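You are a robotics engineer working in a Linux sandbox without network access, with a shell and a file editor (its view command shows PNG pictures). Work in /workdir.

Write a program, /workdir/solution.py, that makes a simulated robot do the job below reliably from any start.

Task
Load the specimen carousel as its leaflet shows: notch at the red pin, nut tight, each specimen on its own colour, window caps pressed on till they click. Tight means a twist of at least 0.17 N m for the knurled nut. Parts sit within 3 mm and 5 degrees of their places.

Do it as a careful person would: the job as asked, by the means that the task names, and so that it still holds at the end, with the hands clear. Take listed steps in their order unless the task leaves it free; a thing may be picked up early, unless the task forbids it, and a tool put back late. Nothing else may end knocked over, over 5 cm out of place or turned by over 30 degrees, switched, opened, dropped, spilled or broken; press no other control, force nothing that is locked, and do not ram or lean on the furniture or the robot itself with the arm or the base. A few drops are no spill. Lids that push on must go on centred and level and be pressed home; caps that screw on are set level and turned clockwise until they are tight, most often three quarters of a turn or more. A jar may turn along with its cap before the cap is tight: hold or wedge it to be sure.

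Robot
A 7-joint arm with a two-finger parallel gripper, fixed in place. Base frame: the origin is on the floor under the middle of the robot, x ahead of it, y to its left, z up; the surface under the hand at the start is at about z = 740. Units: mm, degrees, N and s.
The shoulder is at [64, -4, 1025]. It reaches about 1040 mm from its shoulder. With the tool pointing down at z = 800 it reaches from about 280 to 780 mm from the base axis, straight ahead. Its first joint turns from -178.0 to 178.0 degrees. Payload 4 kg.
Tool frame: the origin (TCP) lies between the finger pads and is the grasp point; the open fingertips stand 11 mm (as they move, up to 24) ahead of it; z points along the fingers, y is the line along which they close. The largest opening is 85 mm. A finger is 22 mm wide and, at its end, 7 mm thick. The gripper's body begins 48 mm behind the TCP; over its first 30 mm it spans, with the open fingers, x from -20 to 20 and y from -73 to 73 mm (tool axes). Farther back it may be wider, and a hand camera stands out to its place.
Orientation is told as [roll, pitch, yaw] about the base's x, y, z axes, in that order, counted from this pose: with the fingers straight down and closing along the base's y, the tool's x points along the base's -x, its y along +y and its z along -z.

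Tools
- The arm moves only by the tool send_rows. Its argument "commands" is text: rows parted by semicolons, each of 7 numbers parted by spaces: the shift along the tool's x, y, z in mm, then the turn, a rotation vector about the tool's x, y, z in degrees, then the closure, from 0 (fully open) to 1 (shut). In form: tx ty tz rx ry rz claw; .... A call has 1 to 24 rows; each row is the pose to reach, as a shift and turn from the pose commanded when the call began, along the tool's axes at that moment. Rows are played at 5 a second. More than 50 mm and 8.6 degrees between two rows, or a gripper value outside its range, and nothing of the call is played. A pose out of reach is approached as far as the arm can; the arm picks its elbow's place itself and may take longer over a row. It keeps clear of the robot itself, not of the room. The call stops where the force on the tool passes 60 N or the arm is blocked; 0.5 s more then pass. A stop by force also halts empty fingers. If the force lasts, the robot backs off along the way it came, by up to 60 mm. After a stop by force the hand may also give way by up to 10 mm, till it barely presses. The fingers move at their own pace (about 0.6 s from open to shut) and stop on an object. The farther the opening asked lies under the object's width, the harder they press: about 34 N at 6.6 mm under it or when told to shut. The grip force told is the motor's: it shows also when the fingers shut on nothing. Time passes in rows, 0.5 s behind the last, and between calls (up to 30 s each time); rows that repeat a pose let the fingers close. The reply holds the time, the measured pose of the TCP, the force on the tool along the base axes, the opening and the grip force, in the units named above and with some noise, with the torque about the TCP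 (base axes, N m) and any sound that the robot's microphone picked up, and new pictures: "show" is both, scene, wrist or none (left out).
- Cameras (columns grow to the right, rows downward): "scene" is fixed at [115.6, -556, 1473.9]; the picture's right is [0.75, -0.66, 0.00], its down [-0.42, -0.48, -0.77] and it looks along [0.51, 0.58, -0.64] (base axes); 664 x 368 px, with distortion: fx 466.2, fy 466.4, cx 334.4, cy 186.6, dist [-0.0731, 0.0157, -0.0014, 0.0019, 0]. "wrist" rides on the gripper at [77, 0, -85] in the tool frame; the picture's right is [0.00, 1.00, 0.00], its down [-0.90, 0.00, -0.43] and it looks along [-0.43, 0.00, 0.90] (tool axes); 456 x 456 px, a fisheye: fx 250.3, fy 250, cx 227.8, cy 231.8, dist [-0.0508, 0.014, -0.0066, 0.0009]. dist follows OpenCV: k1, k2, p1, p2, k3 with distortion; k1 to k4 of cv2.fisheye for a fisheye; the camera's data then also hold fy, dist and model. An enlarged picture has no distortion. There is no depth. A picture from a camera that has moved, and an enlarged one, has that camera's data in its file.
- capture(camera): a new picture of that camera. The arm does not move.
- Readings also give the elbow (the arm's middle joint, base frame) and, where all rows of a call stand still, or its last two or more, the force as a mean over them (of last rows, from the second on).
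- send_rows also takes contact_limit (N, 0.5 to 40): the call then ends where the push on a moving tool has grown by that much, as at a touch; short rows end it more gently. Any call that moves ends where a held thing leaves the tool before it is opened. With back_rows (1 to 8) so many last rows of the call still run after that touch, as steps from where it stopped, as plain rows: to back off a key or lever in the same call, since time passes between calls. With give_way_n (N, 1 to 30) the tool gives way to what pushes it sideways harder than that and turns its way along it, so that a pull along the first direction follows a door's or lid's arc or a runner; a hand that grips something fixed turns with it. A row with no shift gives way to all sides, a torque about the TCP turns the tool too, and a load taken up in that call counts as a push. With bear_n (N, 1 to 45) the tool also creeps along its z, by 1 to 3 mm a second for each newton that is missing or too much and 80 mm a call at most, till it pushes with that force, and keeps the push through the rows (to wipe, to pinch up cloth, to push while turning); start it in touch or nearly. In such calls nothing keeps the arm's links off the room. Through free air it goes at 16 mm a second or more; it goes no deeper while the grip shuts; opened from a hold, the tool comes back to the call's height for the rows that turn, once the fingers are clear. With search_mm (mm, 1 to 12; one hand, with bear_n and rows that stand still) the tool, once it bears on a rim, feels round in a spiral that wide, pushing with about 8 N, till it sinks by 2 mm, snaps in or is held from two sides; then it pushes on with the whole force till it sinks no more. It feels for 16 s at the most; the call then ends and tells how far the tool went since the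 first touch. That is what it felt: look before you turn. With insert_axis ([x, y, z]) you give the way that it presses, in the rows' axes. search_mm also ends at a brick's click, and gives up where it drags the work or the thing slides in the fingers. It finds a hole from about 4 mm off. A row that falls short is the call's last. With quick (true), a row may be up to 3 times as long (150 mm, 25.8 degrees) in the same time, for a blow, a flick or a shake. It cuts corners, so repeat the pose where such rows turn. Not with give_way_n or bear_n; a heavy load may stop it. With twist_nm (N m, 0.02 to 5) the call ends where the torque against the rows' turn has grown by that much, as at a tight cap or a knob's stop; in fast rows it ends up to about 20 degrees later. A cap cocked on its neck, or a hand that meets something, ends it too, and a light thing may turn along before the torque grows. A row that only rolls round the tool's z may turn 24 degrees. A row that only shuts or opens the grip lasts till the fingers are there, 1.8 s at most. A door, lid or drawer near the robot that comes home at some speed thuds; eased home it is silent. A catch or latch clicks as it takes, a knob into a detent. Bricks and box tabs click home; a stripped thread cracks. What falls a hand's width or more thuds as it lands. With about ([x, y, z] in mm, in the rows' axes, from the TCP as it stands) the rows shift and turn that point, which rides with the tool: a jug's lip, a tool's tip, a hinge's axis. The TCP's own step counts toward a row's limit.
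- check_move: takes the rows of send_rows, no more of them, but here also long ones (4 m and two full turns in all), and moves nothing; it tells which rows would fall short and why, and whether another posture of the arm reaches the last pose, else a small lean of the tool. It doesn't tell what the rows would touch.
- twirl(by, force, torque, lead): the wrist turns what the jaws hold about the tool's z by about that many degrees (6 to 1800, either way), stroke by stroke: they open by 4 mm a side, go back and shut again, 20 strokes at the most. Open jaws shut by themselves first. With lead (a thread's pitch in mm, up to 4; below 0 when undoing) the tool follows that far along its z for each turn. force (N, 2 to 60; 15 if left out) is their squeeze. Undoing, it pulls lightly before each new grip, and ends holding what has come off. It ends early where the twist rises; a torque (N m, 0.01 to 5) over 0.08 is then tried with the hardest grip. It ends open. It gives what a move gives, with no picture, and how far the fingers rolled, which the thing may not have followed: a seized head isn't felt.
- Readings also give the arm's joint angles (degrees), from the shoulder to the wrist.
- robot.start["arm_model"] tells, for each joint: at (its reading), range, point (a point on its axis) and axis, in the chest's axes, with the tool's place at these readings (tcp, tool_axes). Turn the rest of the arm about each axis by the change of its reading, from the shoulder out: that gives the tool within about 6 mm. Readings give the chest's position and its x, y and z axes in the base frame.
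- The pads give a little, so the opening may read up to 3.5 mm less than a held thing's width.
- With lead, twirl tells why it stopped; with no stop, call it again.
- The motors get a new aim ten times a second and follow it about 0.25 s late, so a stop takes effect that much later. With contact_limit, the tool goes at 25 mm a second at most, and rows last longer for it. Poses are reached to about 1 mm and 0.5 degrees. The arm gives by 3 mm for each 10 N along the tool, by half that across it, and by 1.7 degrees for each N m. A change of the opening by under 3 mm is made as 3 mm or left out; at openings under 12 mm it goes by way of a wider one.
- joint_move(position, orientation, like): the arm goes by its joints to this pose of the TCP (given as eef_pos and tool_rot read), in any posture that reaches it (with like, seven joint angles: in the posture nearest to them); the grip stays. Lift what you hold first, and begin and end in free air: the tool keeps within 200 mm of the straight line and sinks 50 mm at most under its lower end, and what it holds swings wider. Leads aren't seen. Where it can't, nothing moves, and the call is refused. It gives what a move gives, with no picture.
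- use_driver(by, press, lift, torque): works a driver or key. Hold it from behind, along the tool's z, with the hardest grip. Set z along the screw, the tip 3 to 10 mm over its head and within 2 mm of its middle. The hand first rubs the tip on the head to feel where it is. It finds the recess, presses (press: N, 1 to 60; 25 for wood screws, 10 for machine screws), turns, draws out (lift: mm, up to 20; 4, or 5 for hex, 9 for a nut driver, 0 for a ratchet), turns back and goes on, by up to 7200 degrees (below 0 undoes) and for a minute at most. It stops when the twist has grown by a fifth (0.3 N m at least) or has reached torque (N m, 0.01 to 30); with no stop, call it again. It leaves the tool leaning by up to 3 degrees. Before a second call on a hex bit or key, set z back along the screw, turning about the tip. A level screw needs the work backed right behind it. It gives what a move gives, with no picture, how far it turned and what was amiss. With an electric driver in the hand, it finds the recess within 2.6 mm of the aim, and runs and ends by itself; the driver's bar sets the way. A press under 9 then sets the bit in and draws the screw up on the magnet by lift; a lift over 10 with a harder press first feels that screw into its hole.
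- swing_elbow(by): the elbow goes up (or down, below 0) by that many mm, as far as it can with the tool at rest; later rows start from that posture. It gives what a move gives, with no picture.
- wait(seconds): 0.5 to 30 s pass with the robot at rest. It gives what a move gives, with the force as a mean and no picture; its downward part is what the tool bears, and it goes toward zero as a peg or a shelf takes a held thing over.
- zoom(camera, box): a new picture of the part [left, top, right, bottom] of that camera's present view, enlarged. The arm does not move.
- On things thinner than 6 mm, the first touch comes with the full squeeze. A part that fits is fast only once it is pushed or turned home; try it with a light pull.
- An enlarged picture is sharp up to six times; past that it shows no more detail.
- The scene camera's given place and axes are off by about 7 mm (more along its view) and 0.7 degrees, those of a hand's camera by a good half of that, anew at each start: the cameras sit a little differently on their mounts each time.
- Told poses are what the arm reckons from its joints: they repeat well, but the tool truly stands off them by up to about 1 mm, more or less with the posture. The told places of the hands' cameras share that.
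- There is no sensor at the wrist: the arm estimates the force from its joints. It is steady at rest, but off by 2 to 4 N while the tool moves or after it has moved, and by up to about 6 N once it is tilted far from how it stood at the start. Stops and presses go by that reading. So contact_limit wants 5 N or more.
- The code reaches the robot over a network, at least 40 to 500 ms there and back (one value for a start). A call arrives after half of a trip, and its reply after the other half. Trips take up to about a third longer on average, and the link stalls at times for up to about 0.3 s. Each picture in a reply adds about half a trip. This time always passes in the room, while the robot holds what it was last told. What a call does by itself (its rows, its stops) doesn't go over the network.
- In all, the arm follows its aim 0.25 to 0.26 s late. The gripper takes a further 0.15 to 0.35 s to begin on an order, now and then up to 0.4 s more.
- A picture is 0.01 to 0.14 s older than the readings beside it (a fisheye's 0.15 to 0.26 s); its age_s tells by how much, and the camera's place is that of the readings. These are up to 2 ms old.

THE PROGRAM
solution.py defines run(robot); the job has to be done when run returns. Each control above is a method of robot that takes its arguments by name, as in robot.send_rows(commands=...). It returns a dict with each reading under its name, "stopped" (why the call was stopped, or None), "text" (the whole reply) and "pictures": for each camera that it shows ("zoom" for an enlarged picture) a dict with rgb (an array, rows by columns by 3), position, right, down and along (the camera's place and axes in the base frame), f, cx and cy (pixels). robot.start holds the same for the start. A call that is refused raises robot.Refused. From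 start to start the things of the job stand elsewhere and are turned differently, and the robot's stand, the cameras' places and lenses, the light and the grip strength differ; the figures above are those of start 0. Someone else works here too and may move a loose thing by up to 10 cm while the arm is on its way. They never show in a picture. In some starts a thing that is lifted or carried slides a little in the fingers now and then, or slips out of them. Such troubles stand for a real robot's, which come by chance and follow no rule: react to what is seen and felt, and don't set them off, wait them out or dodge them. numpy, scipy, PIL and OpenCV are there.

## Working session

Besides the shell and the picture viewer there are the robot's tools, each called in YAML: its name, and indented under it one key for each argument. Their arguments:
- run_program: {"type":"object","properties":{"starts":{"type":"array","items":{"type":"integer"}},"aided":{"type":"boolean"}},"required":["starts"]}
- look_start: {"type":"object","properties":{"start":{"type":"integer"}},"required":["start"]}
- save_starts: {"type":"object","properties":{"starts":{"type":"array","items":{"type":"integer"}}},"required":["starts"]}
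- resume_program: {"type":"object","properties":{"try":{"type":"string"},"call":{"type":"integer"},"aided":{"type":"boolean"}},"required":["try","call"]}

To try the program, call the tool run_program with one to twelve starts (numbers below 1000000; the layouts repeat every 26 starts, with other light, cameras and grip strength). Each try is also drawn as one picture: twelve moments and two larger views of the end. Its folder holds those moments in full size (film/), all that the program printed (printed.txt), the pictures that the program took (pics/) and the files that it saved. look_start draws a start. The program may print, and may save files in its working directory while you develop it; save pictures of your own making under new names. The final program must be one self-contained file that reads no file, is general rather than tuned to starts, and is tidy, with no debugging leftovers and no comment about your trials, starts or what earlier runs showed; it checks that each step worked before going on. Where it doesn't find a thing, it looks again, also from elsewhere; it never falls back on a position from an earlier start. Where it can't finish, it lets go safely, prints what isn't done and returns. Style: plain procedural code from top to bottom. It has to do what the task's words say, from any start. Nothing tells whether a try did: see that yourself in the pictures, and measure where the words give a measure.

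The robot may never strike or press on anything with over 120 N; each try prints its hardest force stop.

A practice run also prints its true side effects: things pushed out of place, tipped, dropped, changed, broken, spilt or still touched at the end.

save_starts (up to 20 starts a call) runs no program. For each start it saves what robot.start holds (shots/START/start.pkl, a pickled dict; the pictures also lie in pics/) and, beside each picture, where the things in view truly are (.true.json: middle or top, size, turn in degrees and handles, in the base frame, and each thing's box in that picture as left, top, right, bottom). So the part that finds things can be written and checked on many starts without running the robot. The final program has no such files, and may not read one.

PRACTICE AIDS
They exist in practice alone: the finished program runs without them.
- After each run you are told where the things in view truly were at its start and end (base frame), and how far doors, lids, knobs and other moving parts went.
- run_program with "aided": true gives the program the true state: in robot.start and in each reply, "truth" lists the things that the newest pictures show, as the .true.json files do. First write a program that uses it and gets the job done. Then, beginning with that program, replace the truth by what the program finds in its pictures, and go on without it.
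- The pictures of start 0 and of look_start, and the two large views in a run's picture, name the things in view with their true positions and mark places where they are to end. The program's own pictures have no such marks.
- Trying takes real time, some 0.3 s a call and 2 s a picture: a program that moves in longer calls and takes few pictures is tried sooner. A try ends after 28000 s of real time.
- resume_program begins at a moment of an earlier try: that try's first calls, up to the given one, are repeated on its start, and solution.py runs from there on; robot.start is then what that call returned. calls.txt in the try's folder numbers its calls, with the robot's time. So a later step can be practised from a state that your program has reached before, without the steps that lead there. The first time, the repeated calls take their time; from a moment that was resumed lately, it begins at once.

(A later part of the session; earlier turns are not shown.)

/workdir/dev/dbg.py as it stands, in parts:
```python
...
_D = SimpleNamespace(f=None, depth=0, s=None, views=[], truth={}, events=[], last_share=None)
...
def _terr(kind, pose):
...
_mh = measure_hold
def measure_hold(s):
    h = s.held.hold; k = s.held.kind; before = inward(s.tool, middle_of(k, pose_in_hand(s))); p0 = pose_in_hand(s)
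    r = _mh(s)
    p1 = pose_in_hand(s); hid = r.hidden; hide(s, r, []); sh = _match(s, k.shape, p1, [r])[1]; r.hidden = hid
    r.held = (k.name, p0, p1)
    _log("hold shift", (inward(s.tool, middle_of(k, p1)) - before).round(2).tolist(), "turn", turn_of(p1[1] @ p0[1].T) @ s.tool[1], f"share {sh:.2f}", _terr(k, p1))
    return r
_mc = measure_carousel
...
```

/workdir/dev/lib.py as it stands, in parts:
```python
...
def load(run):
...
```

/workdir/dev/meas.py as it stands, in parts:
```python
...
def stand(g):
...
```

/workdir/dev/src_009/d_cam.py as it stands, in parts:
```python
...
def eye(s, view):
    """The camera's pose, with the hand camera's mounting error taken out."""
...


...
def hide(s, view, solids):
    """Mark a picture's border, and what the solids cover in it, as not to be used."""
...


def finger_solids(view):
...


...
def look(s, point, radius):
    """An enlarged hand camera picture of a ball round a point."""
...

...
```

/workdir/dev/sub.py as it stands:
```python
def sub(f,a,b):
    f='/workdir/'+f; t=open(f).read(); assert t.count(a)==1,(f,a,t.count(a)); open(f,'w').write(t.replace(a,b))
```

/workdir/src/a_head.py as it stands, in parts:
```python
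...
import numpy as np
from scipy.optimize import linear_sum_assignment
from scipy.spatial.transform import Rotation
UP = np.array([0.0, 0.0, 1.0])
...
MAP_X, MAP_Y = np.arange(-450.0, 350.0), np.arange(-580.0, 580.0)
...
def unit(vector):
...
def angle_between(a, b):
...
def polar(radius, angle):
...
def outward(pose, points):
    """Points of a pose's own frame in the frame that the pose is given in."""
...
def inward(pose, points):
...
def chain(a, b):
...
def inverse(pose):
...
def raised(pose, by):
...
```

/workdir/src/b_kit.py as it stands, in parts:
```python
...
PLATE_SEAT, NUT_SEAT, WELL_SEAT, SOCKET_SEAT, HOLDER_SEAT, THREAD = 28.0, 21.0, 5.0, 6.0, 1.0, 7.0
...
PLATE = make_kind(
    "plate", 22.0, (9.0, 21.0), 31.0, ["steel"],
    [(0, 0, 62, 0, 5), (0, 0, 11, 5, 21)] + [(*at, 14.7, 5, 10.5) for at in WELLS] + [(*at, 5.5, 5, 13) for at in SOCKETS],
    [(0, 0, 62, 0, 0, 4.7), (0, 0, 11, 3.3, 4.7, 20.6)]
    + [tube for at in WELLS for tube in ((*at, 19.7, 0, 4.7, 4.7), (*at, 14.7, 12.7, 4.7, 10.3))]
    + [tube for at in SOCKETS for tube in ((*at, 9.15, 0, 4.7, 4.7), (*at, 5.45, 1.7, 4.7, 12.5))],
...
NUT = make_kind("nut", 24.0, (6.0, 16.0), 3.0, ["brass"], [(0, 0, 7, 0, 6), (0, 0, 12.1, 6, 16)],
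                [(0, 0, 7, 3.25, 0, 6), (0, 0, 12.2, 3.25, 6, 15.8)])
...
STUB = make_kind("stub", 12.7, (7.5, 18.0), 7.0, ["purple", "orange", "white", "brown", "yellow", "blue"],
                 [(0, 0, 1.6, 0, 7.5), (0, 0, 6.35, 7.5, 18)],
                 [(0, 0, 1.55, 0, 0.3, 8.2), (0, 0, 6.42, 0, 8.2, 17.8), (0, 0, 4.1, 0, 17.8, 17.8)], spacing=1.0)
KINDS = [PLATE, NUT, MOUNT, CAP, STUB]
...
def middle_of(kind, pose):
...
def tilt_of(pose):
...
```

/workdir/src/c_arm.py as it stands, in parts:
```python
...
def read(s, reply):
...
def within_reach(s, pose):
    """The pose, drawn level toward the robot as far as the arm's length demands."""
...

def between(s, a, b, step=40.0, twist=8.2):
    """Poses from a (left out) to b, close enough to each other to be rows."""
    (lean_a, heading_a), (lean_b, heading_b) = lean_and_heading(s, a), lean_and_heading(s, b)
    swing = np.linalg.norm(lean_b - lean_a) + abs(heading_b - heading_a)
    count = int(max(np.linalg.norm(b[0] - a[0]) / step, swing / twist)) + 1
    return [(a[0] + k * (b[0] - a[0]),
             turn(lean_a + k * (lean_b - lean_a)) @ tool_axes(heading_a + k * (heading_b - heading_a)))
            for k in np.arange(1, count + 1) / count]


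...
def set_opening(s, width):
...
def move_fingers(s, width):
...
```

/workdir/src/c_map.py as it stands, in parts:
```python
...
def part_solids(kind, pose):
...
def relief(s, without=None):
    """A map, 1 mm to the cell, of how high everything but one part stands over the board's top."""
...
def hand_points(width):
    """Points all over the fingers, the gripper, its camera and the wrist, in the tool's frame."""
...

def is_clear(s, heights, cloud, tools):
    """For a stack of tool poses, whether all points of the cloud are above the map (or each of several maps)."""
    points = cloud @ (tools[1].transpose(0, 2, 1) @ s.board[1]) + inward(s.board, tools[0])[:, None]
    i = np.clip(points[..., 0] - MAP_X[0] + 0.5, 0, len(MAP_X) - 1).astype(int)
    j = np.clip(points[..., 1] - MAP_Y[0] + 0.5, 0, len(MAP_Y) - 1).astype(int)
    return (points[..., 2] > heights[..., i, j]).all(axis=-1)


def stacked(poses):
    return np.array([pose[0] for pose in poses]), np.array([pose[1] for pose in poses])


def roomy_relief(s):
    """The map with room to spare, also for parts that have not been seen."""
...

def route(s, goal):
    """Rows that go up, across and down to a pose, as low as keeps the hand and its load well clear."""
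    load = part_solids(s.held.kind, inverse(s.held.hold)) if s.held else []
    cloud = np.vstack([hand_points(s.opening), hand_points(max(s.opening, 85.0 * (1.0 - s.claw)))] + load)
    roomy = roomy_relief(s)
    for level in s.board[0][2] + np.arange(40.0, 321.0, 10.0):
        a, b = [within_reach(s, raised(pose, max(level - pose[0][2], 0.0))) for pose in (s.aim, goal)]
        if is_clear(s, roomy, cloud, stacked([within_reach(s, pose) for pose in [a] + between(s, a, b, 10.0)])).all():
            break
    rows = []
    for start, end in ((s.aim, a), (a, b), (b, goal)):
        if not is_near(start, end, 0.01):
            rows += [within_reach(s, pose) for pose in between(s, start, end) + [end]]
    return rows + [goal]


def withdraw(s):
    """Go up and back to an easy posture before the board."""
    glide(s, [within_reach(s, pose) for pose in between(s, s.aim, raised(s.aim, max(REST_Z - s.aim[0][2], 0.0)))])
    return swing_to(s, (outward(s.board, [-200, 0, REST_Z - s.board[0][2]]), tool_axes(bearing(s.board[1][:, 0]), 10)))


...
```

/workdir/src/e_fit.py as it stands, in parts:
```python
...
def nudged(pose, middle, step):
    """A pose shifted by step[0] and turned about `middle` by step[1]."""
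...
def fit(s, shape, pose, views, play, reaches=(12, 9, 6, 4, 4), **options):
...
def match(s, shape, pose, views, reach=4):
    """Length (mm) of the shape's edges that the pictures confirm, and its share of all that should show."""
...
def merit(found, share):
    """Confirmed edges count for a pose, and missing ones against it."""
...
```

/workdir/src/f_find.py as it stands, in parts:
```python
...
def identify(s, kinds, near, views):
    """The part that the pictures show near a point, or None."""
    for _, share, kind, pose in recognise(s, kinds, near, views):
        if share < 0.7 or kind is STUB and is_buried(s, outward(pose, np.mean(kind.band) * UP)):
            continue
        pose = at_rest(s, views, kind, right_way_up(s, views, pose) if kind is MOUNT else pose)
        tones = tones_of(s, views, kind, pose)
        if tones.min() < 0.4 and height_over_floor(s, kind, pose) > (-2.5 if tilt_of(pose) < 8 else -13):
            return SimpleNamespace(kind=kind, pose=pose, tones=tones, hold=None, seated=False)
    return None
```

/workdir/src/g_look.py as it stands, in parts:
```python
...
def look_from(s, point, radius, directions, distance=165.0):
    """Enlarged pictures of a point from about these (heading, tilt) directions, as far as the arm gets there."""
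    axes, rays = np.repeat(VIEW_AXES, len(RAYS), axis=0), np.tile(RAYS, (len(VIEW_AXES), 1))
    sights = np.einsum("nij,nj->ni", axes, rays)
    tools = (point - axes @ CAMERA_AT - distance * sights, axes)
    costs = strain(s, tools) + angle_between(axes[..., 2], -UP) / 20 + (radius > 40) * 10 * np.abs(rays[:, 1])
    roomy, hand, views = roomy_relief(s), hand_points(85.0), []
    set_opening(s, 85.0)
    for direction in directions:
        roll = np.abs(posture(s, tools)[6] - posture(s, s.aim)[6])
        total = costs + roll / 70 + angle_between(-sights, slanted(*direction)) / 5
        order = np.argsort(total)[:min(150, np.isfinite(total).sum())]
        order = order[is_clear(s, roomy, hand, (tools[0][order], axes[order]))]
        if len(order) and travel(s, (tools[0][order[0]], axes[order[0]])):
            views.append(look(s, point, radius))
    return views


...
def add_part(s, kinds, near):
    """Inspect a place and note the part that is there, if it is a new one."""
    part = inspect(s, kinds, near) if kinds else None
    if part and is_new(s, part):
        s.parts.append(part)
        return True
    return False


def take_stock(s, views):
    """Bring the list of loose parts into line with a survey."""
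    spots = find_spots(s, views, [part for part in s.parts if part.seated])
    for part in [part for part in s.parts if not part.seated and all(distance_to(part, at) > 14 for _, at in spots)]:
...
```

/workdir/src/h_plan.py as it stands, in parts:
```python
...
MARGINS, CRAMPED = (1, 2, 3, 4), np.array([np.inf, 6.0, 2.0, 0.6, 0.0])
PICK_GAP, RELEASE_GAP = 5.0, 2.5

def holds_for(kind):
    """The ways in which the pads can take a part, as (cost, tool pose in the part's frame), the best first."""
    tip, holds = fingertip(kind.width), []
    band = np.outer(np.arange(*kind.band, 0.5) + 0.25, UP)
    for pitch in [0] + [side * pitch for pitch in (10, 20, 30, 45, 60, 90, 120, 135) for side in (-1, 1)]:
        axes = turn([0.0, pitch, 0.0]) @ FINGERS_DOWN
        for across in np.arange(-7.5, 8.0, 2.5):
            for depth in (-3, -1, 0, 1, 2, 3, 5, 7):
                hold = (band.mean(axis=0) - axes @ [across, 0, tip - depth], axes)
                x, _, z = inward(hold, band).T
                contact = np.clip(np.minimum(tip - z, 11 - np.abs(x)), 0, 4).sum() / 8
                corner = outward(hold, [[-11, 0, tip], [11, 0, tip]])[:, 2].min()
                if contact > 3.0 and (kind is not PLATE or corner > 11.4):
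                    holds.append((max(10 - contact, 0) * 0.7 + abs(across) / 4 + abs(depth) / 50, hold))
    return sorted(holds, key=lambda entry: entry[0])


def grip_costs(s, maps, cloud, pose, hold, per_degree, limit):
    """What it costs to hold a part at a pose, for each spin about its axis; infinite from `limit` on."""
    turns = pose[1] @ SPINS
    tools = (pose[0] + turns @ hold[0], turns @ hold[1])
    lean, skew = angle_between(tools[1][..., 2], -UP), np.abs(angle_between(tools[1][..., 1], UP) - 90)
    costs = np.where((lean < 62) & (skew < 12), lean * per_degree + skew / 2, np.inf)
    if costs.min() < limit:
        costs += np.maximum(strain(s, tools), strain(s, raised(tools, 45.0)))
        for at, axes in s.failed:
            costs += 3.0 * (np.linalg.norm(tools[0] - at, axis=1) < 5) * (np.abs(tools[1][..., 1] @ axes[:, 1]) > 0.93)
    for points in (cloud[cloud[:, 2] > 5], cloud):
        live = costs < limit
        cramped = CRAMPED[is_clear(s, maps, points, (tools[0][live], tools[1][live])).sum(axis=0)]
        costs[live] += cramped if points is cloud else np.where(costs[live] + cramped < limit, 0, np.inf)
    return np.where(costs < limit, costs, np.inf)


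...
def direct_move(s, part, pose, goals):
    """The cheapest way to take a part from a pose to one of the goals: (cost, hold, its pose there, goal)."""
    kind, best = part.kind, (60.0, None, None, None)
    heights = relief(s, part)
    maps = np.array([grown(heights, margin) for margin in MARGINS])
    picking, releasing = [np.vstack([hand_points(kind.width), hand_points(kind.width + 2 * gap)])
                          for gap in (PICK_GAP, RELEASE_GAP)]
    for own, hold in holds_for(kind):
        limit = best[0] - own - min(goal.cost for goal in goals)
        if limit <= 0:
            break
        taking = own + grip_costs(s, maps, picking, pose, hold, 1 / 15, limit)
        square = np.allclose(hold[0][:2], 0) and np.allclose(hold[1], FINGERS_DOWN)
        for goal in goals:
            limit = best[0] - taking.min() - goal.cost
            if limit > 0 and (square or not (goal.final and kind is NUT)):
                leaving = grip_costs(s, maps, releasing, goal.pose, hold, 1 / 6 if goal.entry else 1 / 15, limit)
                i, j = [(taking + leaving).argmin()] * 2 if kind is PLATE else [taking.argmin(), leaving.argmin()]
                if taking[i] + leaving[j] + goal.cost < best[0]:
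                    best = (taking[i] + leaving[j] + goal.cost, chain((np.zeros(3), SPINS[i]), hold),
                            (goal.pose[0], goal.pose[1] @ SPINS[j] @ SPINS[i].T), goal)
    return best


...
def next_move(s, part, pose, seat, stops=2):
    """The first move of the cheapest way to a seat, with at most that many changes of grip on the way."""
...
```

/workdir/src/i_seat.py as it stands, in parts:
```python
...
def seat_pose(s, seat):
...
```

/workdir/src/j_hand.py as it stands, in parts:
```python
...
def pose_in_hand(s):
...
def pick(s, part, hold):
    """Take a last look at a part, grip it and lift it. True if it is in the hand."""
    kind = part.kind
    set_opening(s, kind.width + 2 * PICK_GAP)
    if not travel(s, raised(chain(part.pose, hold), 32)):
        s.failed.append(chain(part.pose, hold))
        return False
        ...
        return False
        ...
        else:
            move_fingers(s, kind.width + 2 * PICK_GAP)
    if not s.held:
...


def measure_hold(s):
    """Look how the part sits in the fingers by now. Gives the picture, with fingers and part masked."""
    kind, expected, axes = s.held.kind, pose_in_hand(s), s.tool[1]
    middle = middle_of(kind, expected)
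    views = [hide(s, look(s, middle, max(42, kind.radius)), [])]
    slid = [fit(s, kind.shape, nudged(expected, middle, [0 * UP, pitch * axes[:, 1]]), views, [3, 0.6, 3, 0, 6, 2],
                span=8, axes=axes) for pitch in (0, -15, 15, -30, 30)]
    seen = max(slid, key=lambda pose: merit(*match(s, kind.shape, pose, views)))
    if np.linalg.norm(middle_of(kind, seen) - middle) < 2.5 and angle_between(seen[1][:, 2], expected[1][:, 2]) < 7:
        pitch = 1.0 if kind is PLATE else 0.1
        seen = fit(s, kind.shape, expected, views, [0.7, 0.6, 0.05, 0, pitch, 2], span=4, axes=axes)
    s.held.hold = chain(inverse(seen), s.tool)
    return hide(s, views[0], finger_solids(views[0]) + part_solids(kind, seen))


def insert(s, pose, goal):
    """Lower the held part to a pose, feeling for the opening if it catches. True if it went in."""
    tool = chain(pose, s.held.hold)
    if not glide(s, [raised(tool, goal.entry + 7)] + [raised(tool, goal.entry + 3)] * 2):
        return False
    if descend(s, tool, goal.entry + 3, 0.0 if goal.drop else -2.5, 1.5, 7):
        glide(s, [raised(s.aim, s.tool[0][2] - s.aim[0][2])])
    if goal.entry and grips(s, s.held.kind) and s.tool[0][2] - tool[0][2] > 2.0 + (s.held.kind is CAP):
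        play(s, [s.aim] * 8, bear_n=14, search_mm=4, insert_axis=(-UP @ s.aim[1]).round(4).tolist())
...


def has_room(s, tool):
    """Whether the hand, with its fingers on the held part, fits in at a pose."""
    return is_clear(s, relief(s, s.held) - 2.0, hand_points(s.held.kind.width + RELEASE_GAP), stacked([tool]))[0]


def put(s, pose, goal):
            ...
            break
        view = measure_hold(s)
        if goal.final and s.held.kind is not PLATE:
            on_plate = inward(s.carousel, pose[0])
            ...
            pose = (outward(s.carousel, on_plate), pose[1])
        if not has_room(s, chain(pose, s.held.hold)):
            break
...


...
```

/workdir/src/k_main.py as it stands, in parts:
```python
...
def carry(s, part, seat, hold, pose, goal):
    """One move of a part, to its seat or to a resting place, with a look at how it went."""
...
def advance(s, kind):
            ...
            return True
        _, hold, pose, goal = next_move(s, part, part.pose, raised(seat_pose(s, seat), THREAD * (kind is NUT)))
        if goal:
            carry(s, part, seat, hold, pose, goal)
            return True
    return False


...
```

View /workdir/pics/hold.png

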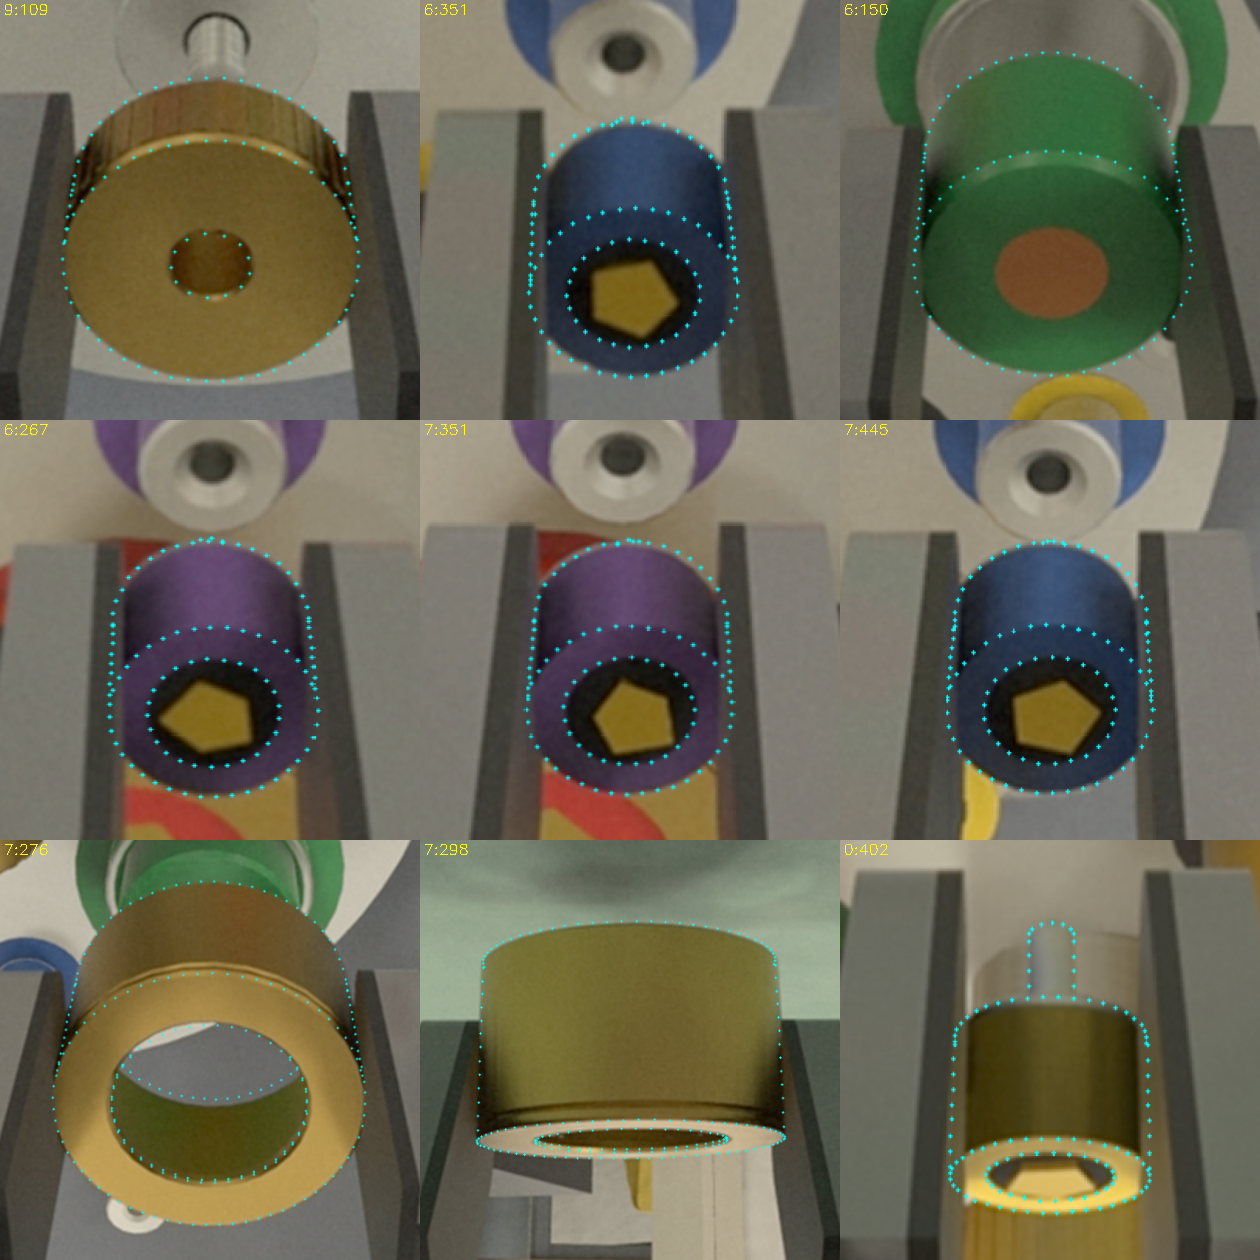

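```bash
cd /workdir && cat > dev/t_hold.py <<'E'
exec(open('/workdir/dev/lib.py').read())
import re,collections
K={k.name:k for k in KINDS}
res=collections.defaultdict(list)
for r in (0,3,6,7,9,12):
    s=load(f'011_start{r}')
    tr=open(f'/workdir/runs/011_start{r}/trace.txt').read()
    tt={int(a):float(b) for a,b in re.findall(r'= v(\d+) \(measure_hold\).*\n.*ttilt (\d+)',tr)}
    for n,v in s.views.items():
        if not hasattr(v,'held'): continue
        name,p0,p1=v.held; k=K[name]; ax=v.tool[1]; m0=middle_of(k,p0)
        for extra in (0,1.0):
            o=v.opening; v.opening=o-2*extra; hide(s,v,finger_solids(v)); v.opening=o
            l=fit(s,k.shape,p0,[v],[3,0.6,3,3,6,2],span=6,axes=ax)
            d=(middle_of(k,l)-m0)@ax; tn=np.cross(p0[1][:,2],l[1][:,2])@ax*57.3
            res[name,extra].append([*d,*tn[:2],d@[-.59,0,.81],d@[.81,0,.59]])
            if name=='stub' and extra and tt[n]<45: print(r,n,tt[n],round(tilt_of(l),1),d,tn[:2],round(match(s,k.shape,l,[v])[1],2))
for key,x in sorted(res.items()): x=np.array(x); print(key,len(x),'mean',x.mean(0),'std',x.std(0),'max',np.abs(x).max(0))
E
python dev/t_hold.py
```

```text
0 250 0.0 0.6 [-0.35  0.26  1.28] [ 0.2  -0.35] 0.97
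0 267 3.0 1.2 [-0.41 -0.1   0.98] [ 1.   -0.44] 0.89
0 284 0.0 0.7 [-0.92  0.22  0.65] [-0.1   0.69] 0.98
0 301 2.0 1.6 [-1.51 -0.1   1.56] [ 1.17 -0.82] 0.96
0 318 0.0 0.7 [-0.7   0.38  1.05] [ 0.28 -0.49] 0.97
0 402 0.0 1.2 [-1.25 -0.68  2.74] [-0.95 -0.61] 0.95
3 289 0.0 0.6 [-0.76 -0.32  0.73] [-0.25 -0.66] 0.98
3 306 0.0 0.6 [-0.11 -0.47  0.6 ] [-0.67 -0.02] 0.99
3 323 2.0 1.4 [ 0.31 -0.5  -0.04] [-1.19 -0.37] 0.99
3 340 3.0 2.5 [ 0.05 -0.61  0.4 ] [-2.19 -1.02] 1.0
3 357 0.0 0.5 [-0.09  0.06  0.39] [-0.31  0.16] 0.97
3 374 1.0 1.5 [-0.23 -0.74  0.65] [-1.36 -0.44] 0.99
6 267 0.0 0.8 [-1.15 -0.28  1.71] [-0.36 -0.48] 0.98
6 284 1.0 0.4 [0.   0.34 0.91] [-0.02  0.1 ] 0.99
6 301 1.0 1.2 [-0.1  -0.57  0.51] [-0.47  1.01] 0.98
6 318 1.0 0.3 [-0.11 -0.27  1.15] [-0.32 -0.37] 0.99
6 334 0.0 1.5 [-2.18 -0.14  2.11] [-0.56 -1.26] 0.97
6 351 4.0 2.6 [-1.46 -0.36  1.64] [-2.44 -0.33] 0.98
7 351 4.0 4.1 [-0.13  0.22  0.86] [ 3.99 -0.25] 0.98
7 394 1.0 1.2 [-0.01  0.57 -0.11] [1.09 0.49] 0.99
7 411 0.0 1.3 [-1.39  0.69  0.62] [ 1.09 -0.86] 1.0
7 428 0.0 0.5 [-0.07  0.29  0.76] [ 0.46 -0.45] 0.98
7 445 4.0 3.0 [-0.99  0.34  1.17] [ 2.94 -0.58] 0.99
7 589 0.0 0.8 [-0.76  0.69  1.56] [-0.35 -0.45] 0.97
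7 606 0.0 1.6 [-1.04  0.58 -0.55] [ 1.44 -0.28] 0.99
12 408 1.0 1.0 [-1.19  0.06  0.62] [ 0.01 -0.92] 0.97
12 424 0.0 0.3 [-1.18 -0.18  0.9 ] [-0.27  0.11] 0.99
12 441 3.0 2.3 [ 0.53  0.5  -0.45] [2.11 0.83] 0.95
12 458 0.0 1.4 [-0.77  0.4   0.93] [-0.05 -1.41] 0.98
12 475 1.0 1.0 [-0.6   0.37  0.96] [ 0.76 -0.56] 1.0
12 535 0.0 3.5 [-1.57 -0.42  4.12] [-0.09  3.45] 0.87
('cap', 0) 19 mean [-0.38 -0.02 -0.11 -0.17 -1.06  0.14 -0.37] std [0.66 0.38 0.63 0.4  0.87 0.74 0.53] max [1.51 0.79 1.32 1.05 1.96 1.94 1.99]
('cap', 1.0) 19 mean [-0.37 -0.02 -0.13 -0.22 -1.07  0.11 -0.38] std [0.68 0.39 0.64 0.38 0.91 0.77 0.53] max [1.57 0.78 1.36 0.99 1.97 2.02 1.99]
('mount', 0) 19 mean [-0.8   0.04  1.06 -0.23  1.24  1.33 -0.02] std [1.   0.48 0.91 0.72 2.6  1.3  0.4 ] max [3.01 0.87 2.52 2.65 4.45 3.82 0.95]
('mount', 1.0) 19 mean [-0.8   0.05  1.05 -0.22  1.69  1.33 -0.03] std [1.   0.48 0.96 0.81 2.31 1.32 0.41] max [3.09 0.89 2.55 3.09 4.37 3.89 0.99]
('nut', 0) 7 mean [-1.22  0.01  1.36 -0.15 -0.61  1.82 -0.18] std [0.69 0.48 0.98 0.23 1.   1.17 0.28] max [2.38 0.77 2.72 0.66 3.03 3.6  0.45]
('nut', 1.0) 7 mean [-1.38  0.02  1.57 -0.18 -0.75  2.08 -0.19] std [0.7  0.47 1.01 0.2  1.02 1.2  0.27] max [2.51 0.78 2.86 0.61 3.22 3.8  0.45]
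('plate', 0) 6 mean [-0.1  -0.19  0.24 -0.09  0.32  0.26  0.06] std [0.34 0.5  0.32 0.3  0.19 0.33 0.34] max [0.76 0.76 0.91 0.47 0.61 0.81 0.54]
('plate', 1.0) 6 mean [-0.1  -0.19  0.24 -0.1   0.32  0.26  0.06] std [0.34 0.5  0.32 0.3  0.19 0.32 0.34] max [0.76 0.76 0.91 0.48 0.6  0.81 0.54]
('stub', 0) 36 mean [-0.75  0.04  1.01  0.11 -0.14  1.26 -0.01] std [0.59 0.47 0.92 1.14 1.23 1.   0.45] max [2.14 0.91 4.62 3.77 4.49 4.87 1.21]
('stub', 1.0) 36 mean [-0.65  0.05  0.9   0.11  0.07  1.11  0.  ] std [0.64 0.42 0.9  1.21 1.2  1.01 0.45] max [2.18 0.82 4.12 3.99 4.55 4.27 1.16]
```

```bash
cd /workdir && f(){ grep -E "plan |inspect\)|find_again |comb|survey  |left the tool|glide failed|has_room.*False|set_aside|heard: thud" runs/$1/trace.txt | grep -v "= None (find_again\|= None (comb\|= None (set_aside" | sed -e 's/  */ /g' | cut -c1-200; }; f 011_start12 | awk '$1>140 && $1<290 || $1>555 && $1<870'; echo; f 011_start7 | awk '$1>195 && $1<340 || $1>760 && $1<830 || $1>895 && $1<960 || $1>1100'
```

```text
 146.1 = <cap brass 0.28 b[ 56.7 -216. 0. ] tilt 0.0@-16 err[-0.4 -0.2 0. ] ttilt 0> (inspect) 
 153.6 = <cap brass 0.12 b[ 79.6 -281.4 -0. ] tilt 0.0@-21 err[-0.6 -0.6 0. ] ttilt 0> (inspect) 
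 153.6 survey [[-60 -135] [-60 135] [60 135] [60 400] [-200 400] [-260 135] [-260 -135] [-200 -400] [60 -400] [60 -135]]
 196.5 = None (inspect) 
 204.2 = None (inspect) 
 210.7 = None (inspect) 
 215.4 = None (inspect) 
 221.2 = None (inspect) 
 229.3 = None (inspect) 
 235.2 = None (inspect) 
 242.9 = None (inspect) 
 248.8 = None (inspect) 
 254.8 = None (inspect) 
 272.5 = <stub white 0.23 b[ -48. -173.4 18. ] tilt 180.0@-174 err[-0. -0.3 -0. ] ttilt 180> (inspect) 
 272.5 plan 5.8 goal(final=True entry=31.0 drop=0.0 b[-0.6 0.1 28. ] tilt 0.0@-96) pitch 10 inhand [-2.5 0. 21.8] j [21. 67. 0. 40. -1. 63. 5.] [ 5. 51. 0. 72. 1. 47. -6.]
 565.1 #201 send_rows {} p [722.0, 84.6, 861.3] F [-0.6, 2.1, -0.6] open 0.0 q [6, 59, -5, 44, 5, 77, 21] stopped in row 11: the held thing left the tool; the commanded pose is now the measured one
 568.0 glide failed #201 ([722.4 84.3 835.8] lean 0) ([722. 84.6 861.3] lean 0) [5.5, 59.3, -5.2, 43.7, 4.6, 77.2, 20.7] stopped in row 11: the held thing left the tool; the commanded pose is now the 
 568.0 find_again <mount red 0.17 b[19.4 34.6 76.3] tilt 0.1@-60 err[ 9.7 -67.5 76.3] ttilt 180> False
 573.4 = None (inspect) 
 573.4 survey [[-130 0] [-130 250] [70 250] [70 0] [70 -250] [-130 -250]]
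 608.9 = <mount red 0.25 b[ 9.4 102. 18. ] tilt 180.0@93 err[-0.1 -0. 0. ] ttilt 180> (inspect) 
 608.9 plan 2.7 goal(final=True entry=5.5 drop=0.0 b[ 20.1 -35.1 33.3] tilt 0.0@-109) pitch 0 inhand [ 0. 0. 23.6] j [17. 53. 0. 72. 0. 55. -2.] [ 1. 60. 0. 49. -0. 71. -6.]
 640.0 plan 30.8 goal(final=False entry=0.0 drop=4 b[-214.5 9. 4.5] tilt 90.0@-93) pitch 120 inhand [-7.5 -0. 20.6] j [ 33. 60. 0. 102. -63. -51. 18.] [27. 49. 0. 98. 32. 54. 36.]
 684.7 find_again <mount red 0.25 b[-214.5 9. 0.5] tilt 90.0@-93 err[ 3.3 -0.7 -0.5] ttilt 90> True
 702.4 = <mount red 0.19 b[-217.8 9.3 0.4] tilt 90.0@-94 err[-0.2 -0.4 -0.6] ttilt 90> (inspect) 
 702.4 plan 16.4 goal(final=False entry=0.0 drop=3 b[ 20. 200. 3.] tilt 0.0@-96) pitch 60 inhand [-2.5 0. 20.6] j [-16. 45. 0. 110. -47. 42. -38.] [ 21. 59. 0. 109. -1. -49. 0.]
 755.7 find_again <mount red 0.19 b[ 20. 200. 0.] tilt 0.0@-96 err[-0.4 1.9 -0. ] ttilt 0> True
 762.6 = <mount red 0.24 b[ 19.7 198.8 0. ] tilt 0.0@80 err[-0.7 0.7 -0. ] ttilt 0> (inspect) 
 762.6 plan 2.8 goal(final=True entry=5.5 drop=0.0 b[19.5 34.1 33.1] tilt 0.0@-124) pitch 0 inhand [ 0. 0. 23.6] j [21. 72. 0. 30. 0. 78. -1.] [ 7. 61. 0. 47. -0. 71. -2.]
 799.2 plan 20.1 goal(final=False entry=0.0 drop=3 b[-215. -0. -9.] tilt 0.0@-96) pitch 45 inhand [-0. 0. 23.6] j [ 38. 49. 0. 132. -42. -46. 7.] [15. 70. 0. 55. 11. 99. 12.]
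 847.2 find_again <mount black 0.09 b[-215. -0. -12.] tilt 0.0@-96 err[ 2.3 -0.7 -0. ] ttilt 0> True
 855.7 = <mount black 0.12 b[-217.2 0.4 -12. ] tilt 0.0@119 err[ 0.1 -0.3 -0. ] ttilt 0> (inspect) 
 855.7 plan 2.7 goal(final=True entry=5.5 drop=0.0 b[-40.6 -1.3 33.1] tilt 0.0@-122) pitch 0 inhand [ 0. 0. 23.6] j [ 7. 39. 0. 110. 0. 31. -2.] [ 5. 52. 0. 68. -0. 60. 1.]

 207.4 #109 send_rows {} p [431.4, -321.9, 843.9] F [1.4, 0.4, 0.0] open 0.0 q [-47, 38, -10, 94, 8, 49, -8] stopped in row 9: the held thing left the tool; the commanded pose is now the measured one
 210.3 glide failed #109 ([ 342.9 -273.3 782.2] lean 0) ([ 431.4 -321.9 843.9] lean 0) [-47.4, 37.8, -10.0, 93.6, 8.2, 49.2, -7.7] stopped in row 9: the held thing left the tool; the commanded pose is
 210.3 find_again <nut brass 0.07 b[-118. 28.5 61.7] tilt 0.1@138 err[-79.8 -1.5 61.7] ttilt 180> False
 216.8 = None (inspect) 
 216.8 survey [[-130 0] [-130 250] [70 250] [70 0] [70 -250] [-130 -250]]
 253.3 = <nut brass 0.14 b[-62.7 84.5 16. ] tilt 180.0@27 err[-1.1 -1.1 -0. ] ttilt 180> (inspect) 
 253.3 plan 41.8 goal(final=False entry=0.0 drop=4 b[-213.5 -7.9 4.1] tilt 90.0@56) pitch 120 inhand [-7.5 0. 22.7] j [-11. 59. 0. 125. -52. -62. -4.] [-65. 46. 0. 105. -33. 51. -32.]
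 286.7 find_again <nut brass 0.14 b[-213.5 -7.9 0.1] tilt 90.0@56 err[12.5 16.1 4.1] ttilt 0> True
 294.5 = None (inspect) 
 294.5 survey [[-130 0] [-130 250] [70 250] [70 0] [70 -250] [-130 -250]]
 321.9 = None (inspect) 
 329.0 = <nut brass 0.06 b[-212.3 -21.1 -12. ] tilt 0.0@140 err[-0.5 -0.7 -0. ] ttilt 0> (inspect) 
 329.0 plan 1.1 goal(final=True entry=3.0 drop=0.0 b[-0.2 -0.1 56.1] tilt 0.0@-177) pitch 0 inhand [ 0. 0. 16.7] j [-47. 38. 0. 116. -0. 27. 2.] [-44. 52. 0. 65. -0. 63. -2.]
 773.7 has_room ([ 357.1 -277.5 769.1] lean 53) -> False 
 773.7 set_aside 
 784.9 find_again <cap brass 0.17 b[-212.4 -9.1 -12.1] tilt 7.7@168 err[-0.4 -0.9 -0.2] ttilt 0> False
 792.2 = <cap brass 0.21 b[-214.3 -10.4 -12. ] tilt 0.0@-110 err[-1.4 -0.7 -0. ] ttilt 0> (inspect) 
 792.2 survey [[-130 0] [-130 250] [70 250] [70 0] [70 -250] [-130 -250]]
 811.6 plan 1.5 goal(final=True entry=18.0 drop=0.0 b[-40.2 1. 33. ] tilt 0.0@126) pitch 0 inhand [ 0. 0. 22.] j [-46. 37. 0. 116. -0. 27. 1.] [-44. 48. 0. 77. 0. 55. 43.]
 908.6 #366 send_rows {} p [220.9, -633.2, 804.0] F [1.2, -0.5, -0.8] open 0.0 q [-77, 60, -2, 52, 2, 68, 0] stopped in row 4: the held thing left the tool; the commanded pose is now the measured one
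 910.0 glide failed #366 ([ 220.8 -633.5 803.7] lean 0) ([ 220.9 -633.2 804. ] lean 0) [-76.6, 60.1, -1.9, 52.5, 1.6, 67.6, 0.1] stopped in row 4: the held thing left the tool; the commanded pose is n
 910.0 find_again <stub orange 0.21 b[ -48.4 -340.6 17.6] tilt 0.3@-93 err[-1. -9.4 32.6] ttilt 90> False
 926.2 = <stub orange 0.13 b[ -49.2 -340.9 -5.7] tilt 90.0@80 err[-0.1 -0.2 0.3] ttilt 90> (inspect) 
 926.2 survey [[-130 0] [-130 250] [70 250] [70 0] [70 -250] [-130 -250]]
 946.7 plan 4.7 goal(final=True entry=7.0 drop=0.0 b[-11.6 47.2 34. ] tilt 0.0@113) pitch 0 inhand [ 0. 0. 23.] j [-61. 48. 0. 84. 0. 48. 2.] [-40. 51. 0. 68. 0. 60. -6.]
 1114.8 #461 send_rows {} p [421.4, -472.6, 862.0] F [-0.2, -1.2, 0.8] open 0.0 q [-59, 48, -12, 69, 9, 64, -19] heard: thud | stopped in row 10: the held thing left the tool; the commanded pose is no
 1117.8 glide failed #461 ([ 651.1 -299.5 792. ] lean 0) ([ 421.4 -472.6 862. ] lean 1) [-59.1, 48.1, -12.2, 68.6, 9.3, 63.5, -19.2] stopped in row 10: the held thing left the tool; the commanded pose
 1117.8 find_again <stub orange 0.13 b[-11. -88.6 88.4] tilt 90.5@114 err[-32.7 -23.7 45.3] ttilt 0> False
 1124.5 = None (inspect) 
 1124.5 survey [[-130 0] [-130 250] [70 250] [70 0] [70 -250] [-130 -250]]
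 1153.0 = None (inspect) 
 1158.9 = None (inspect) 
 1166.7 = None (inspect) 
 1172.4 = None (inspect) 
 1179.6 = None (inspect) 
 1186.0 = None (inspect) 
 1204.6 = <stub orange 0.11 b[ 98.4 -155.4 6.3] tilt 90.0@35 err[-0.8 -0.4 0.3] ttilt 90> (inspect) 
 1204.6 plan 45.1 goal(final=False entry=0.0 drop=0 b[ 28.6 202.8 6.3] tilt 90.0@153) pitch 90 inhand [ 0. -0. 22.] j [-56. 69. 0. 37. -0. 69. -89.] [-27. 63. 0. 52. -0. 66. 0.]
 1240.1 #516 send_rows {} p [508.3, -527.5, 853.3] F [0.2, -0.4, 0.8] open 0.0 q [-53, 61, -9, 43, 9, 73, -71] stopped in row 7: the held thing left the tool; the commanded pose is now the measured on
 1242.4 glide failed #516 ([ 648.7 -298.4 792.6] lean 0) ([ 508.3 -527.5 853.3] lean 4) [-52.6, 60.7, -9.4, 42.7, 9.1, 73.2, -71.0] stopped in row 7: the held thing left the tool; the commanded pose i
 1242.4 find_again <stub orange 0.11 b[ 85. -74.8 79.5] tilt 91.8@63 err[19.5 34.9 73.2] ttilt 90> False
 1249.4 = None (inspect) 
 1249.4 survey [[-130 0] [-130 250] [70 250] [70 0] [70 -250] [-130 -250]]
 1278.2 = None (inspect) 
 1284.1 = None (inspect) 
 1292.0 = None (inspect) 
 1298.8 = None (inspect) 
 1306.8 = None (inspect) 
 1324.3 = <stub orange 0.13 b[ 94.6 -114.1 6.3] tilt 90.0@50 err[ 0.2 -0.8 0.4] ttilt 90> (inspect) 
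 1324.3 plan 41.2 goal(final=False entry=0.0 drop=0 b[ 28.6 202.8 6.3] tilt 90.0@153) pitch 90 inhand [ 0. 0. 21.] j [-53. 73. 0. 28. -0. 79. -77.] [-27. 63. 0. 52. 0. 66. -0.]
 1374.9 find_again <stub orange 0.13 b[ 28.6 202.8 6.3] tilt 90.0@153 err[-0.9 3.9 0.4] ttilt 90> True
 1389.0 = <stub orange 0.12 b[ 31.9 199.7 6.3] tilt 90.0@154 err[-0.8 -0.6 0.3] ttilt 90> (inspect) 
 1389.0 plan 34.0 goal(final=False entry=7.0 drop=0 b[ -90. -175. 1.] tilt 0.0@0) pitch 30 inhand [-7.5 0. 22. ] j [-28. 59. 0. 118. 2. -56. -0.] [-55. 72. 0. 37. 12. 98. 24.]
 1445.1 find_again <stub orange 0.12 b[ -90. -175. 1.] tilt 0.0@0 err[-0.1 -2. -0. ] ttilt 0> True
 1450.1 = <stub orange 0.24 b[ -91.3 -175.3 0. ] tilt 0.0@102 err[-1.2 -1.3 -1. ] ttilt 0> (inspect) 
 1450.1 plan 10.9 goal(final=True entry=7.0 drop=0.0 b[ 41.3 -11.6 34. ] tilt 0.0@102) pitch 0 inhand [ 0. 0. 23.] j [-63. 48. 0. 84. 0. 48. -2.] [-45. 59. 0. 53. 0. 69. 59.]
```

```bash
cd /workdir && python - <<'E'
exec(open('/workdir/dev/sub.py').read())
t=open('src/c_map.py').read()
a=t.index('def is_clear'); b=t.index('def stacked')
t=t[:a]+'''def headroom(s, heights, cloud, tools):
    """For a stack of tool poses, how far the cloud's points stay above the map (or each of several maps)."""
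    points = cloud @ (tools[1].transpose(0, 2, 1) @ s.board[1]) + inward(s.board, tools[0])[:, None]
    i = np.clip(points[..., 0] - MAP_X[0] + 0.5, 0, len(MAP_X) - 1).astype(int)
    j = np.clip(points[..., 1] - MAP_Y[0] + 0.5, 0, len(MAP_Y) - 1).astype(int)
    return (points[..., 2] - heights[..., i, j]).min(axis=-1)


'''+t[b:]
a=t.index('def route'); b=t.index('def withdraw')
t=t[:a]+'''def ground_track(s, a, b):
    """Evenly spaced points from a to b; with a load in hand they keep off the stand as far as they can."""
    def track(via):
        corners = np.array([a, [*via[:2], (a[2] + b[2]) / 2], b])
        along = np.r_[0, np.linalg.norm(np.diff(corners, axis=0), axis=1).cumsum()]
        return np.array([np.interp(np.linspace(0, along[-1], 101), along, values) for values in corners.T]).T

    def cost(points):
        over = np.clip((115 - np.linalg.norm((points - s.stand[0])[:, :2], axis=1)) / 40, 0, 1)
        return np.linalg.norm(np.diff(points, axis=0), axis=1).sum() * (1 + 5 * over.mean())

    vias = [(*polar(radius, angle), 0) for radius in (110, 140, 170) for angle in range(0, 360, 15)]
    vias = [outward(s.board, via) for via in vias if s.held and via[0] < 60]
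    return min([track(via) for via in [(a + b) / 2] + vias], key=cost)


def route(s, goal):
    """Rows to a pose that rise only where, and as far as, the hand and its load need to stay well clear."""
    load = part_solids(s.held.kind, inverse(s.held.hold)) if s.held else []
    cloud = np.vstack([hand_points(s.opening), hand_points(max(s.opening, 85.0 * (1.0 - s.claw)))] + load)
    track = ground_track(s, s.aim[0], goal[0])
    length = np.linalg.norm(np.diff(track, axis=0), axis=1).sum()
    count = 4 * max(int(length / (25.0 if s.held else 40.0)) + 1, len(between(s, s.aim, goal)))
    poses = [within_reach(s, (track[round(100 * k / count)], axes))
             for k, (_, axes) in enumerate([s.aim] + between(s, s.aim, goal, count=count))]
    lifts = maximum_filter1d(np.maximum(-headroom(s, roomy_relief(s), cloud, stacked(poses)), 0.0), 9)
    rows = [within_reach(s, raised(pose, lift)) for pose, lift in zip(poses[::4], lifts[::4])]
    return between(s, s.aim, rows[0], 25.0) + rows + between(s, rows[-1], goal, 25.0) + [goal]


'''+t[b:]
open('src/c_map.py','w').write(t)
sub('src/a_head.py','from scipy.optimize','from scipy.ndimage import maximum_filter1d\nfrom scipy.optimize')
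sub('src/c_arm.py','def between(s, a, b, step=40.0, twist=8.2):','def between(s, a, b, step=40.0, twist=8.2, count=None):')
sub('src/c_arm.py','    count = int(max(','    count = count or int(max(')
sub('src/g_look.py','order[is_clear(s, roomy, hand, (tools[0][order], axes[order]))]','order[headroom(s, roomy, hand, (tools[0][order], axes[order])) > 0]')
sub('src/h_plan.py','CRAMPED[is_clear(s, maps, points, (tools[0][live], tools[1][live])).sum(axis=0)]','CRAMPED[(headroom(s, maps, points, (tools[0][live], tools[1][live])) > 0).sum(axis=0)]')
sub('src/j_hand.py','is_clear(s, relief(s, s.held) - 2.0, hand_points(s.held.kind.width + RELEASE_GAP), stacked([tool]))[0]','headroom(s, relief(s, s.held), hand_points(s.held.kind.width + RELEASE_GAP), stacked([tool]))[0] > -2.0')
# in-hand measurement
t=open('src/j_hand.py').read()
a=t.index('def measure_hold'); b=t.index('def insert')
t=t[:a]+'''def measure_hold(s):
    """Look how the part sits in the fingers by now. Gives the picture, with the part masked, and whether it slid.

    One picture tells little along the line of sight, so a part counts as having slid only if it shows lower or turned.
    """
    kind, expected, axes = s.held.kind, pose_in_hand(s), s.tool[1]
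    middle = middle_of(kind, expected)
    views = [look(s, middle, max(42, kind.radius))]
    tries = [fit(s, kind.shape, nudged(expected, middle, [0 * UP, pitch * axes[:, 1]]), views, [3, 0.6, 3, 2, 6, 2],
                 span=9, axes=axes) for pitch in (0, -15, 15, -30, 30)]
    seen = max(tries, key=lambda pose: merit(*match(s, kind.shape, pose, views)))
    sight, shift = unit(middle - eye(s, views[0])[0]), middle_of(kind, seen) - middle
    turned = angle_between(seen[1][:, 2], expected[1][:, 2]) > 7 or abs(shift @ sight) > 6.5
    sunk = (shift - (shift @ sight) * sight)[2] < -0.9
    if not turned:
        play = [0.05, 0.6, 6] if sunk else [0.7, 0.6, 0.05]
        seen = fit(s, kind.shape, expected, views, play + [1.5 * (kind is STUB), 1.0 if kind is PLATE else 0.1, 2],
                   span=9 if sunk else 4, axes=axes)
    s.held.hold = chain(inverse(seen), s.tool)
    return hide(s, views[0], finger_solids(views[0]) + part_solids(kind, seen)), turned or sunk


'''+t[b:]
open('src/j_hand.py','w').write(t)
sub('src/j_hand.py','        view = measure_hold(s)\n','        view, slid = measure_hold(s)\n')
sub('src/j_hand.py','''        if not has_room(s, chain(pose, s.held.hold)):''','''        if slid and goal.final and s.held.kind is NUT or not has_room(s, chain(pose, s.held.hold)):''')
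sub('src/j_hand.py','''            return True
    return False


def clicked''','''            return True
        if s.opening < NUT.width - 4:
            break
    return False


def clicked''')
sub('src/j_hand.py','set_opening(s, kind.width + 2 * PICK_GAP)','set_opening(s, kind.width + 2 * part.gap)')
sub('src/j_hand.py','move_fingers(s, kind.width + 2 * PICK_GAP)','move_fingers(s, kind.width + 2 * part.gap)')
sub('src/h_plan.py','PICK_GAP, RELEASE_GAP = 5.0, 2.5','PICK_GAPS, RELEASE_GAP = (4.5, 2.0), 2.5')
sub('src/h_plan.py','for gap in (PICK_GAP, RELEASE_GAP)]','for gap in (part.gap, RELEASE_GAP)]')
sub('src/h_plan.py','for depth in (-3, -1, 0, 1, 2, 3, 5, 7):','for depth in (-5, -3, -1, 0, 1, 2, 3, 5, 7):')
sub('src/h_plan.py','''                if contact > 3.0 and (kind is not PLATE or corner > 11.4):
                    holds.append((max(10 - contact, 0) * 0.7 + abs(across) / 4 + abs(depth) / 50, hold))''','''                if contact > 1.4 and (kind is not PLATE or corner > 11.4):
                    weakness = max(10 - contact, 0) * 0.7 + 8 * (contact < 3)
                    holds.append((weakness + abs(across) / 4 + abs(depth) / 50, hold))''')
sub('src/k_main.py','''        _, hold, pose, goal = next_move(s, part, part.pose, raised(seat_pose(s, seat), THREAD * (kind is NUT)))
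        if goal:
            carry(s, part, seat, hold, pose, goal)
            return True
''','''        for part.gap in PICK_GAPS:
            _, hold, pose, goal = next_move(s, part, part.pose, raised(seat_pose(s, seat), THREAD * (kind is NUT)))
            if goal:
                carry(s, part, seat, hold, pose, goal)
                return True
''')
sub('src/f_find.py','hold=None, seated=False)','hold=None, gap=None, seated=False)')
sub('dev/dbg.py','''    r = _mh(s)
''','''    r, slid = _mh(s)
''')
sub('dev/dbg.py','''f"share {sh:.2f}", _terr(k, p1))
    return r''','''f"share {sh:.2f}", _terr(k, p1), "SLID" * bool(slid))
    if slid: _D.events.append(f"{s.reply['t']:.0f}:slid({k.name})")
    return r, slid''')
E
cat dev/t_plan.py
```

```text
exec(open('/workdir/dev/lib.py').read())
K={'polished mount':MOUNT,'knurled nut':NUT,'tall stub':STUB,'window cap':CAP,'carousel plate':PLATE}
rng=np.random.default_rng(0)
for st in map(int,sys.argv[1:]):
    s=fake(pickle.load(open(f'/workdir/shots/{st}/start.pkl','rb')))
    T={}
    for f in glob.glob(f'/workdir/shots/{st}/pics/*.true.json'):
        for t in json.load(open(f))['things']: T[(t['name'],tuple(t['centre']))]=t
    P=[t for t in T.values() if t['name']=='carousel plate'][0]
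    a=P['yaw']+65; s.board=s.stand=(np.array(P['centre'])-yaw(a)@[52,215,10],yaw(a)); s.leaflets=np.full(len(MAP_Y),175.0)
    s.parts=[]
    for t in T.values():
        if t['name'] in K:
            k=K[t['name']]
            h=a-90 if k is CAP else rng.uniform(0,360)
            axes=yaw(a+25) if k is PLATE else yaw(h)@turn([0,t['tilt'],0])
            p=SimpleNamespace(kind=k,pose=pose_about(k,np.array(t['centre'],float),axes),seated=False)
            if t['tilt'] in (0,90,180): p.pose=raised(p.pose,-height_over_floor(s,k,p.pose))
            s.parts.append(p)
    car=chain(s.stand,(PLATE_SEAT*UP,np.eye(3)))
    seats={'plate':[(0,0,0)],'nut':[(0,0,21)],'mount':[(*w,5) for w in WELLS],'cap':[(*w,5) for w in WELLS],'stub':[(*w,6) for w in SOCKETS]}
    print('start',st)
    for k in KINDS:
        for part,at in zip([p for p in s.parts if p.kind is k],seats[k.name]):
            for n in range(5):
                t0=time.time()
                cost,*plan=next_move(s,part,part.pose,chain(car,(np.array(at,float),np.eye(3))))
                if not plan[0]: print('  ',k.name,'NO PLAN',inward(s.board,part.pose[0]),tilt_of(part.pose),round(time.time()-t0,1)); break
                hold,pose,goal=plan
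                A,B=chain(part.pose,hold),chain(pose,hold)
                maps=np.array([grown(relief(s,part),m) for m in (1,2,3,4)])
                cl=[is_clear(s,maps,hand_points(k.width+2*g),stacked([q])).sum() for q,g in((A,5),(B,2.5))]
                x,_,z=inward(hold,np.mean(k.band)*UP)
                if cost>4.5 or tilt_of(part.pose)>5: print(f"   {k.name:6} {cost:4.1f} tilt {tilt_of(part.pose):3.0f} pitch {angle_between(hold[1][:,2],-UP):3.0f} across {x:4.1f} depth {fingertip(k.width)-z:4.1f} lean {angle_between(A[1][:,2],-UP):2.0f}/{angle_between(B[1][:,2],-UP):2.0f} strain {strain(s,A):.1f}/{strain(s,B):.1f} room {cl[0]}/{cl[1]} j7 {posture(s,A)[6]:4.0f}/{posture(s,B)[6]:4.0f}",'seat' if goal.final else f'park {tilt_of(goal.pose):.0f} drop {goal.drop}',round(time.time()-t0,1))
                part.pose=raised(pose,-goal.drop)
                if goal.final: break
```

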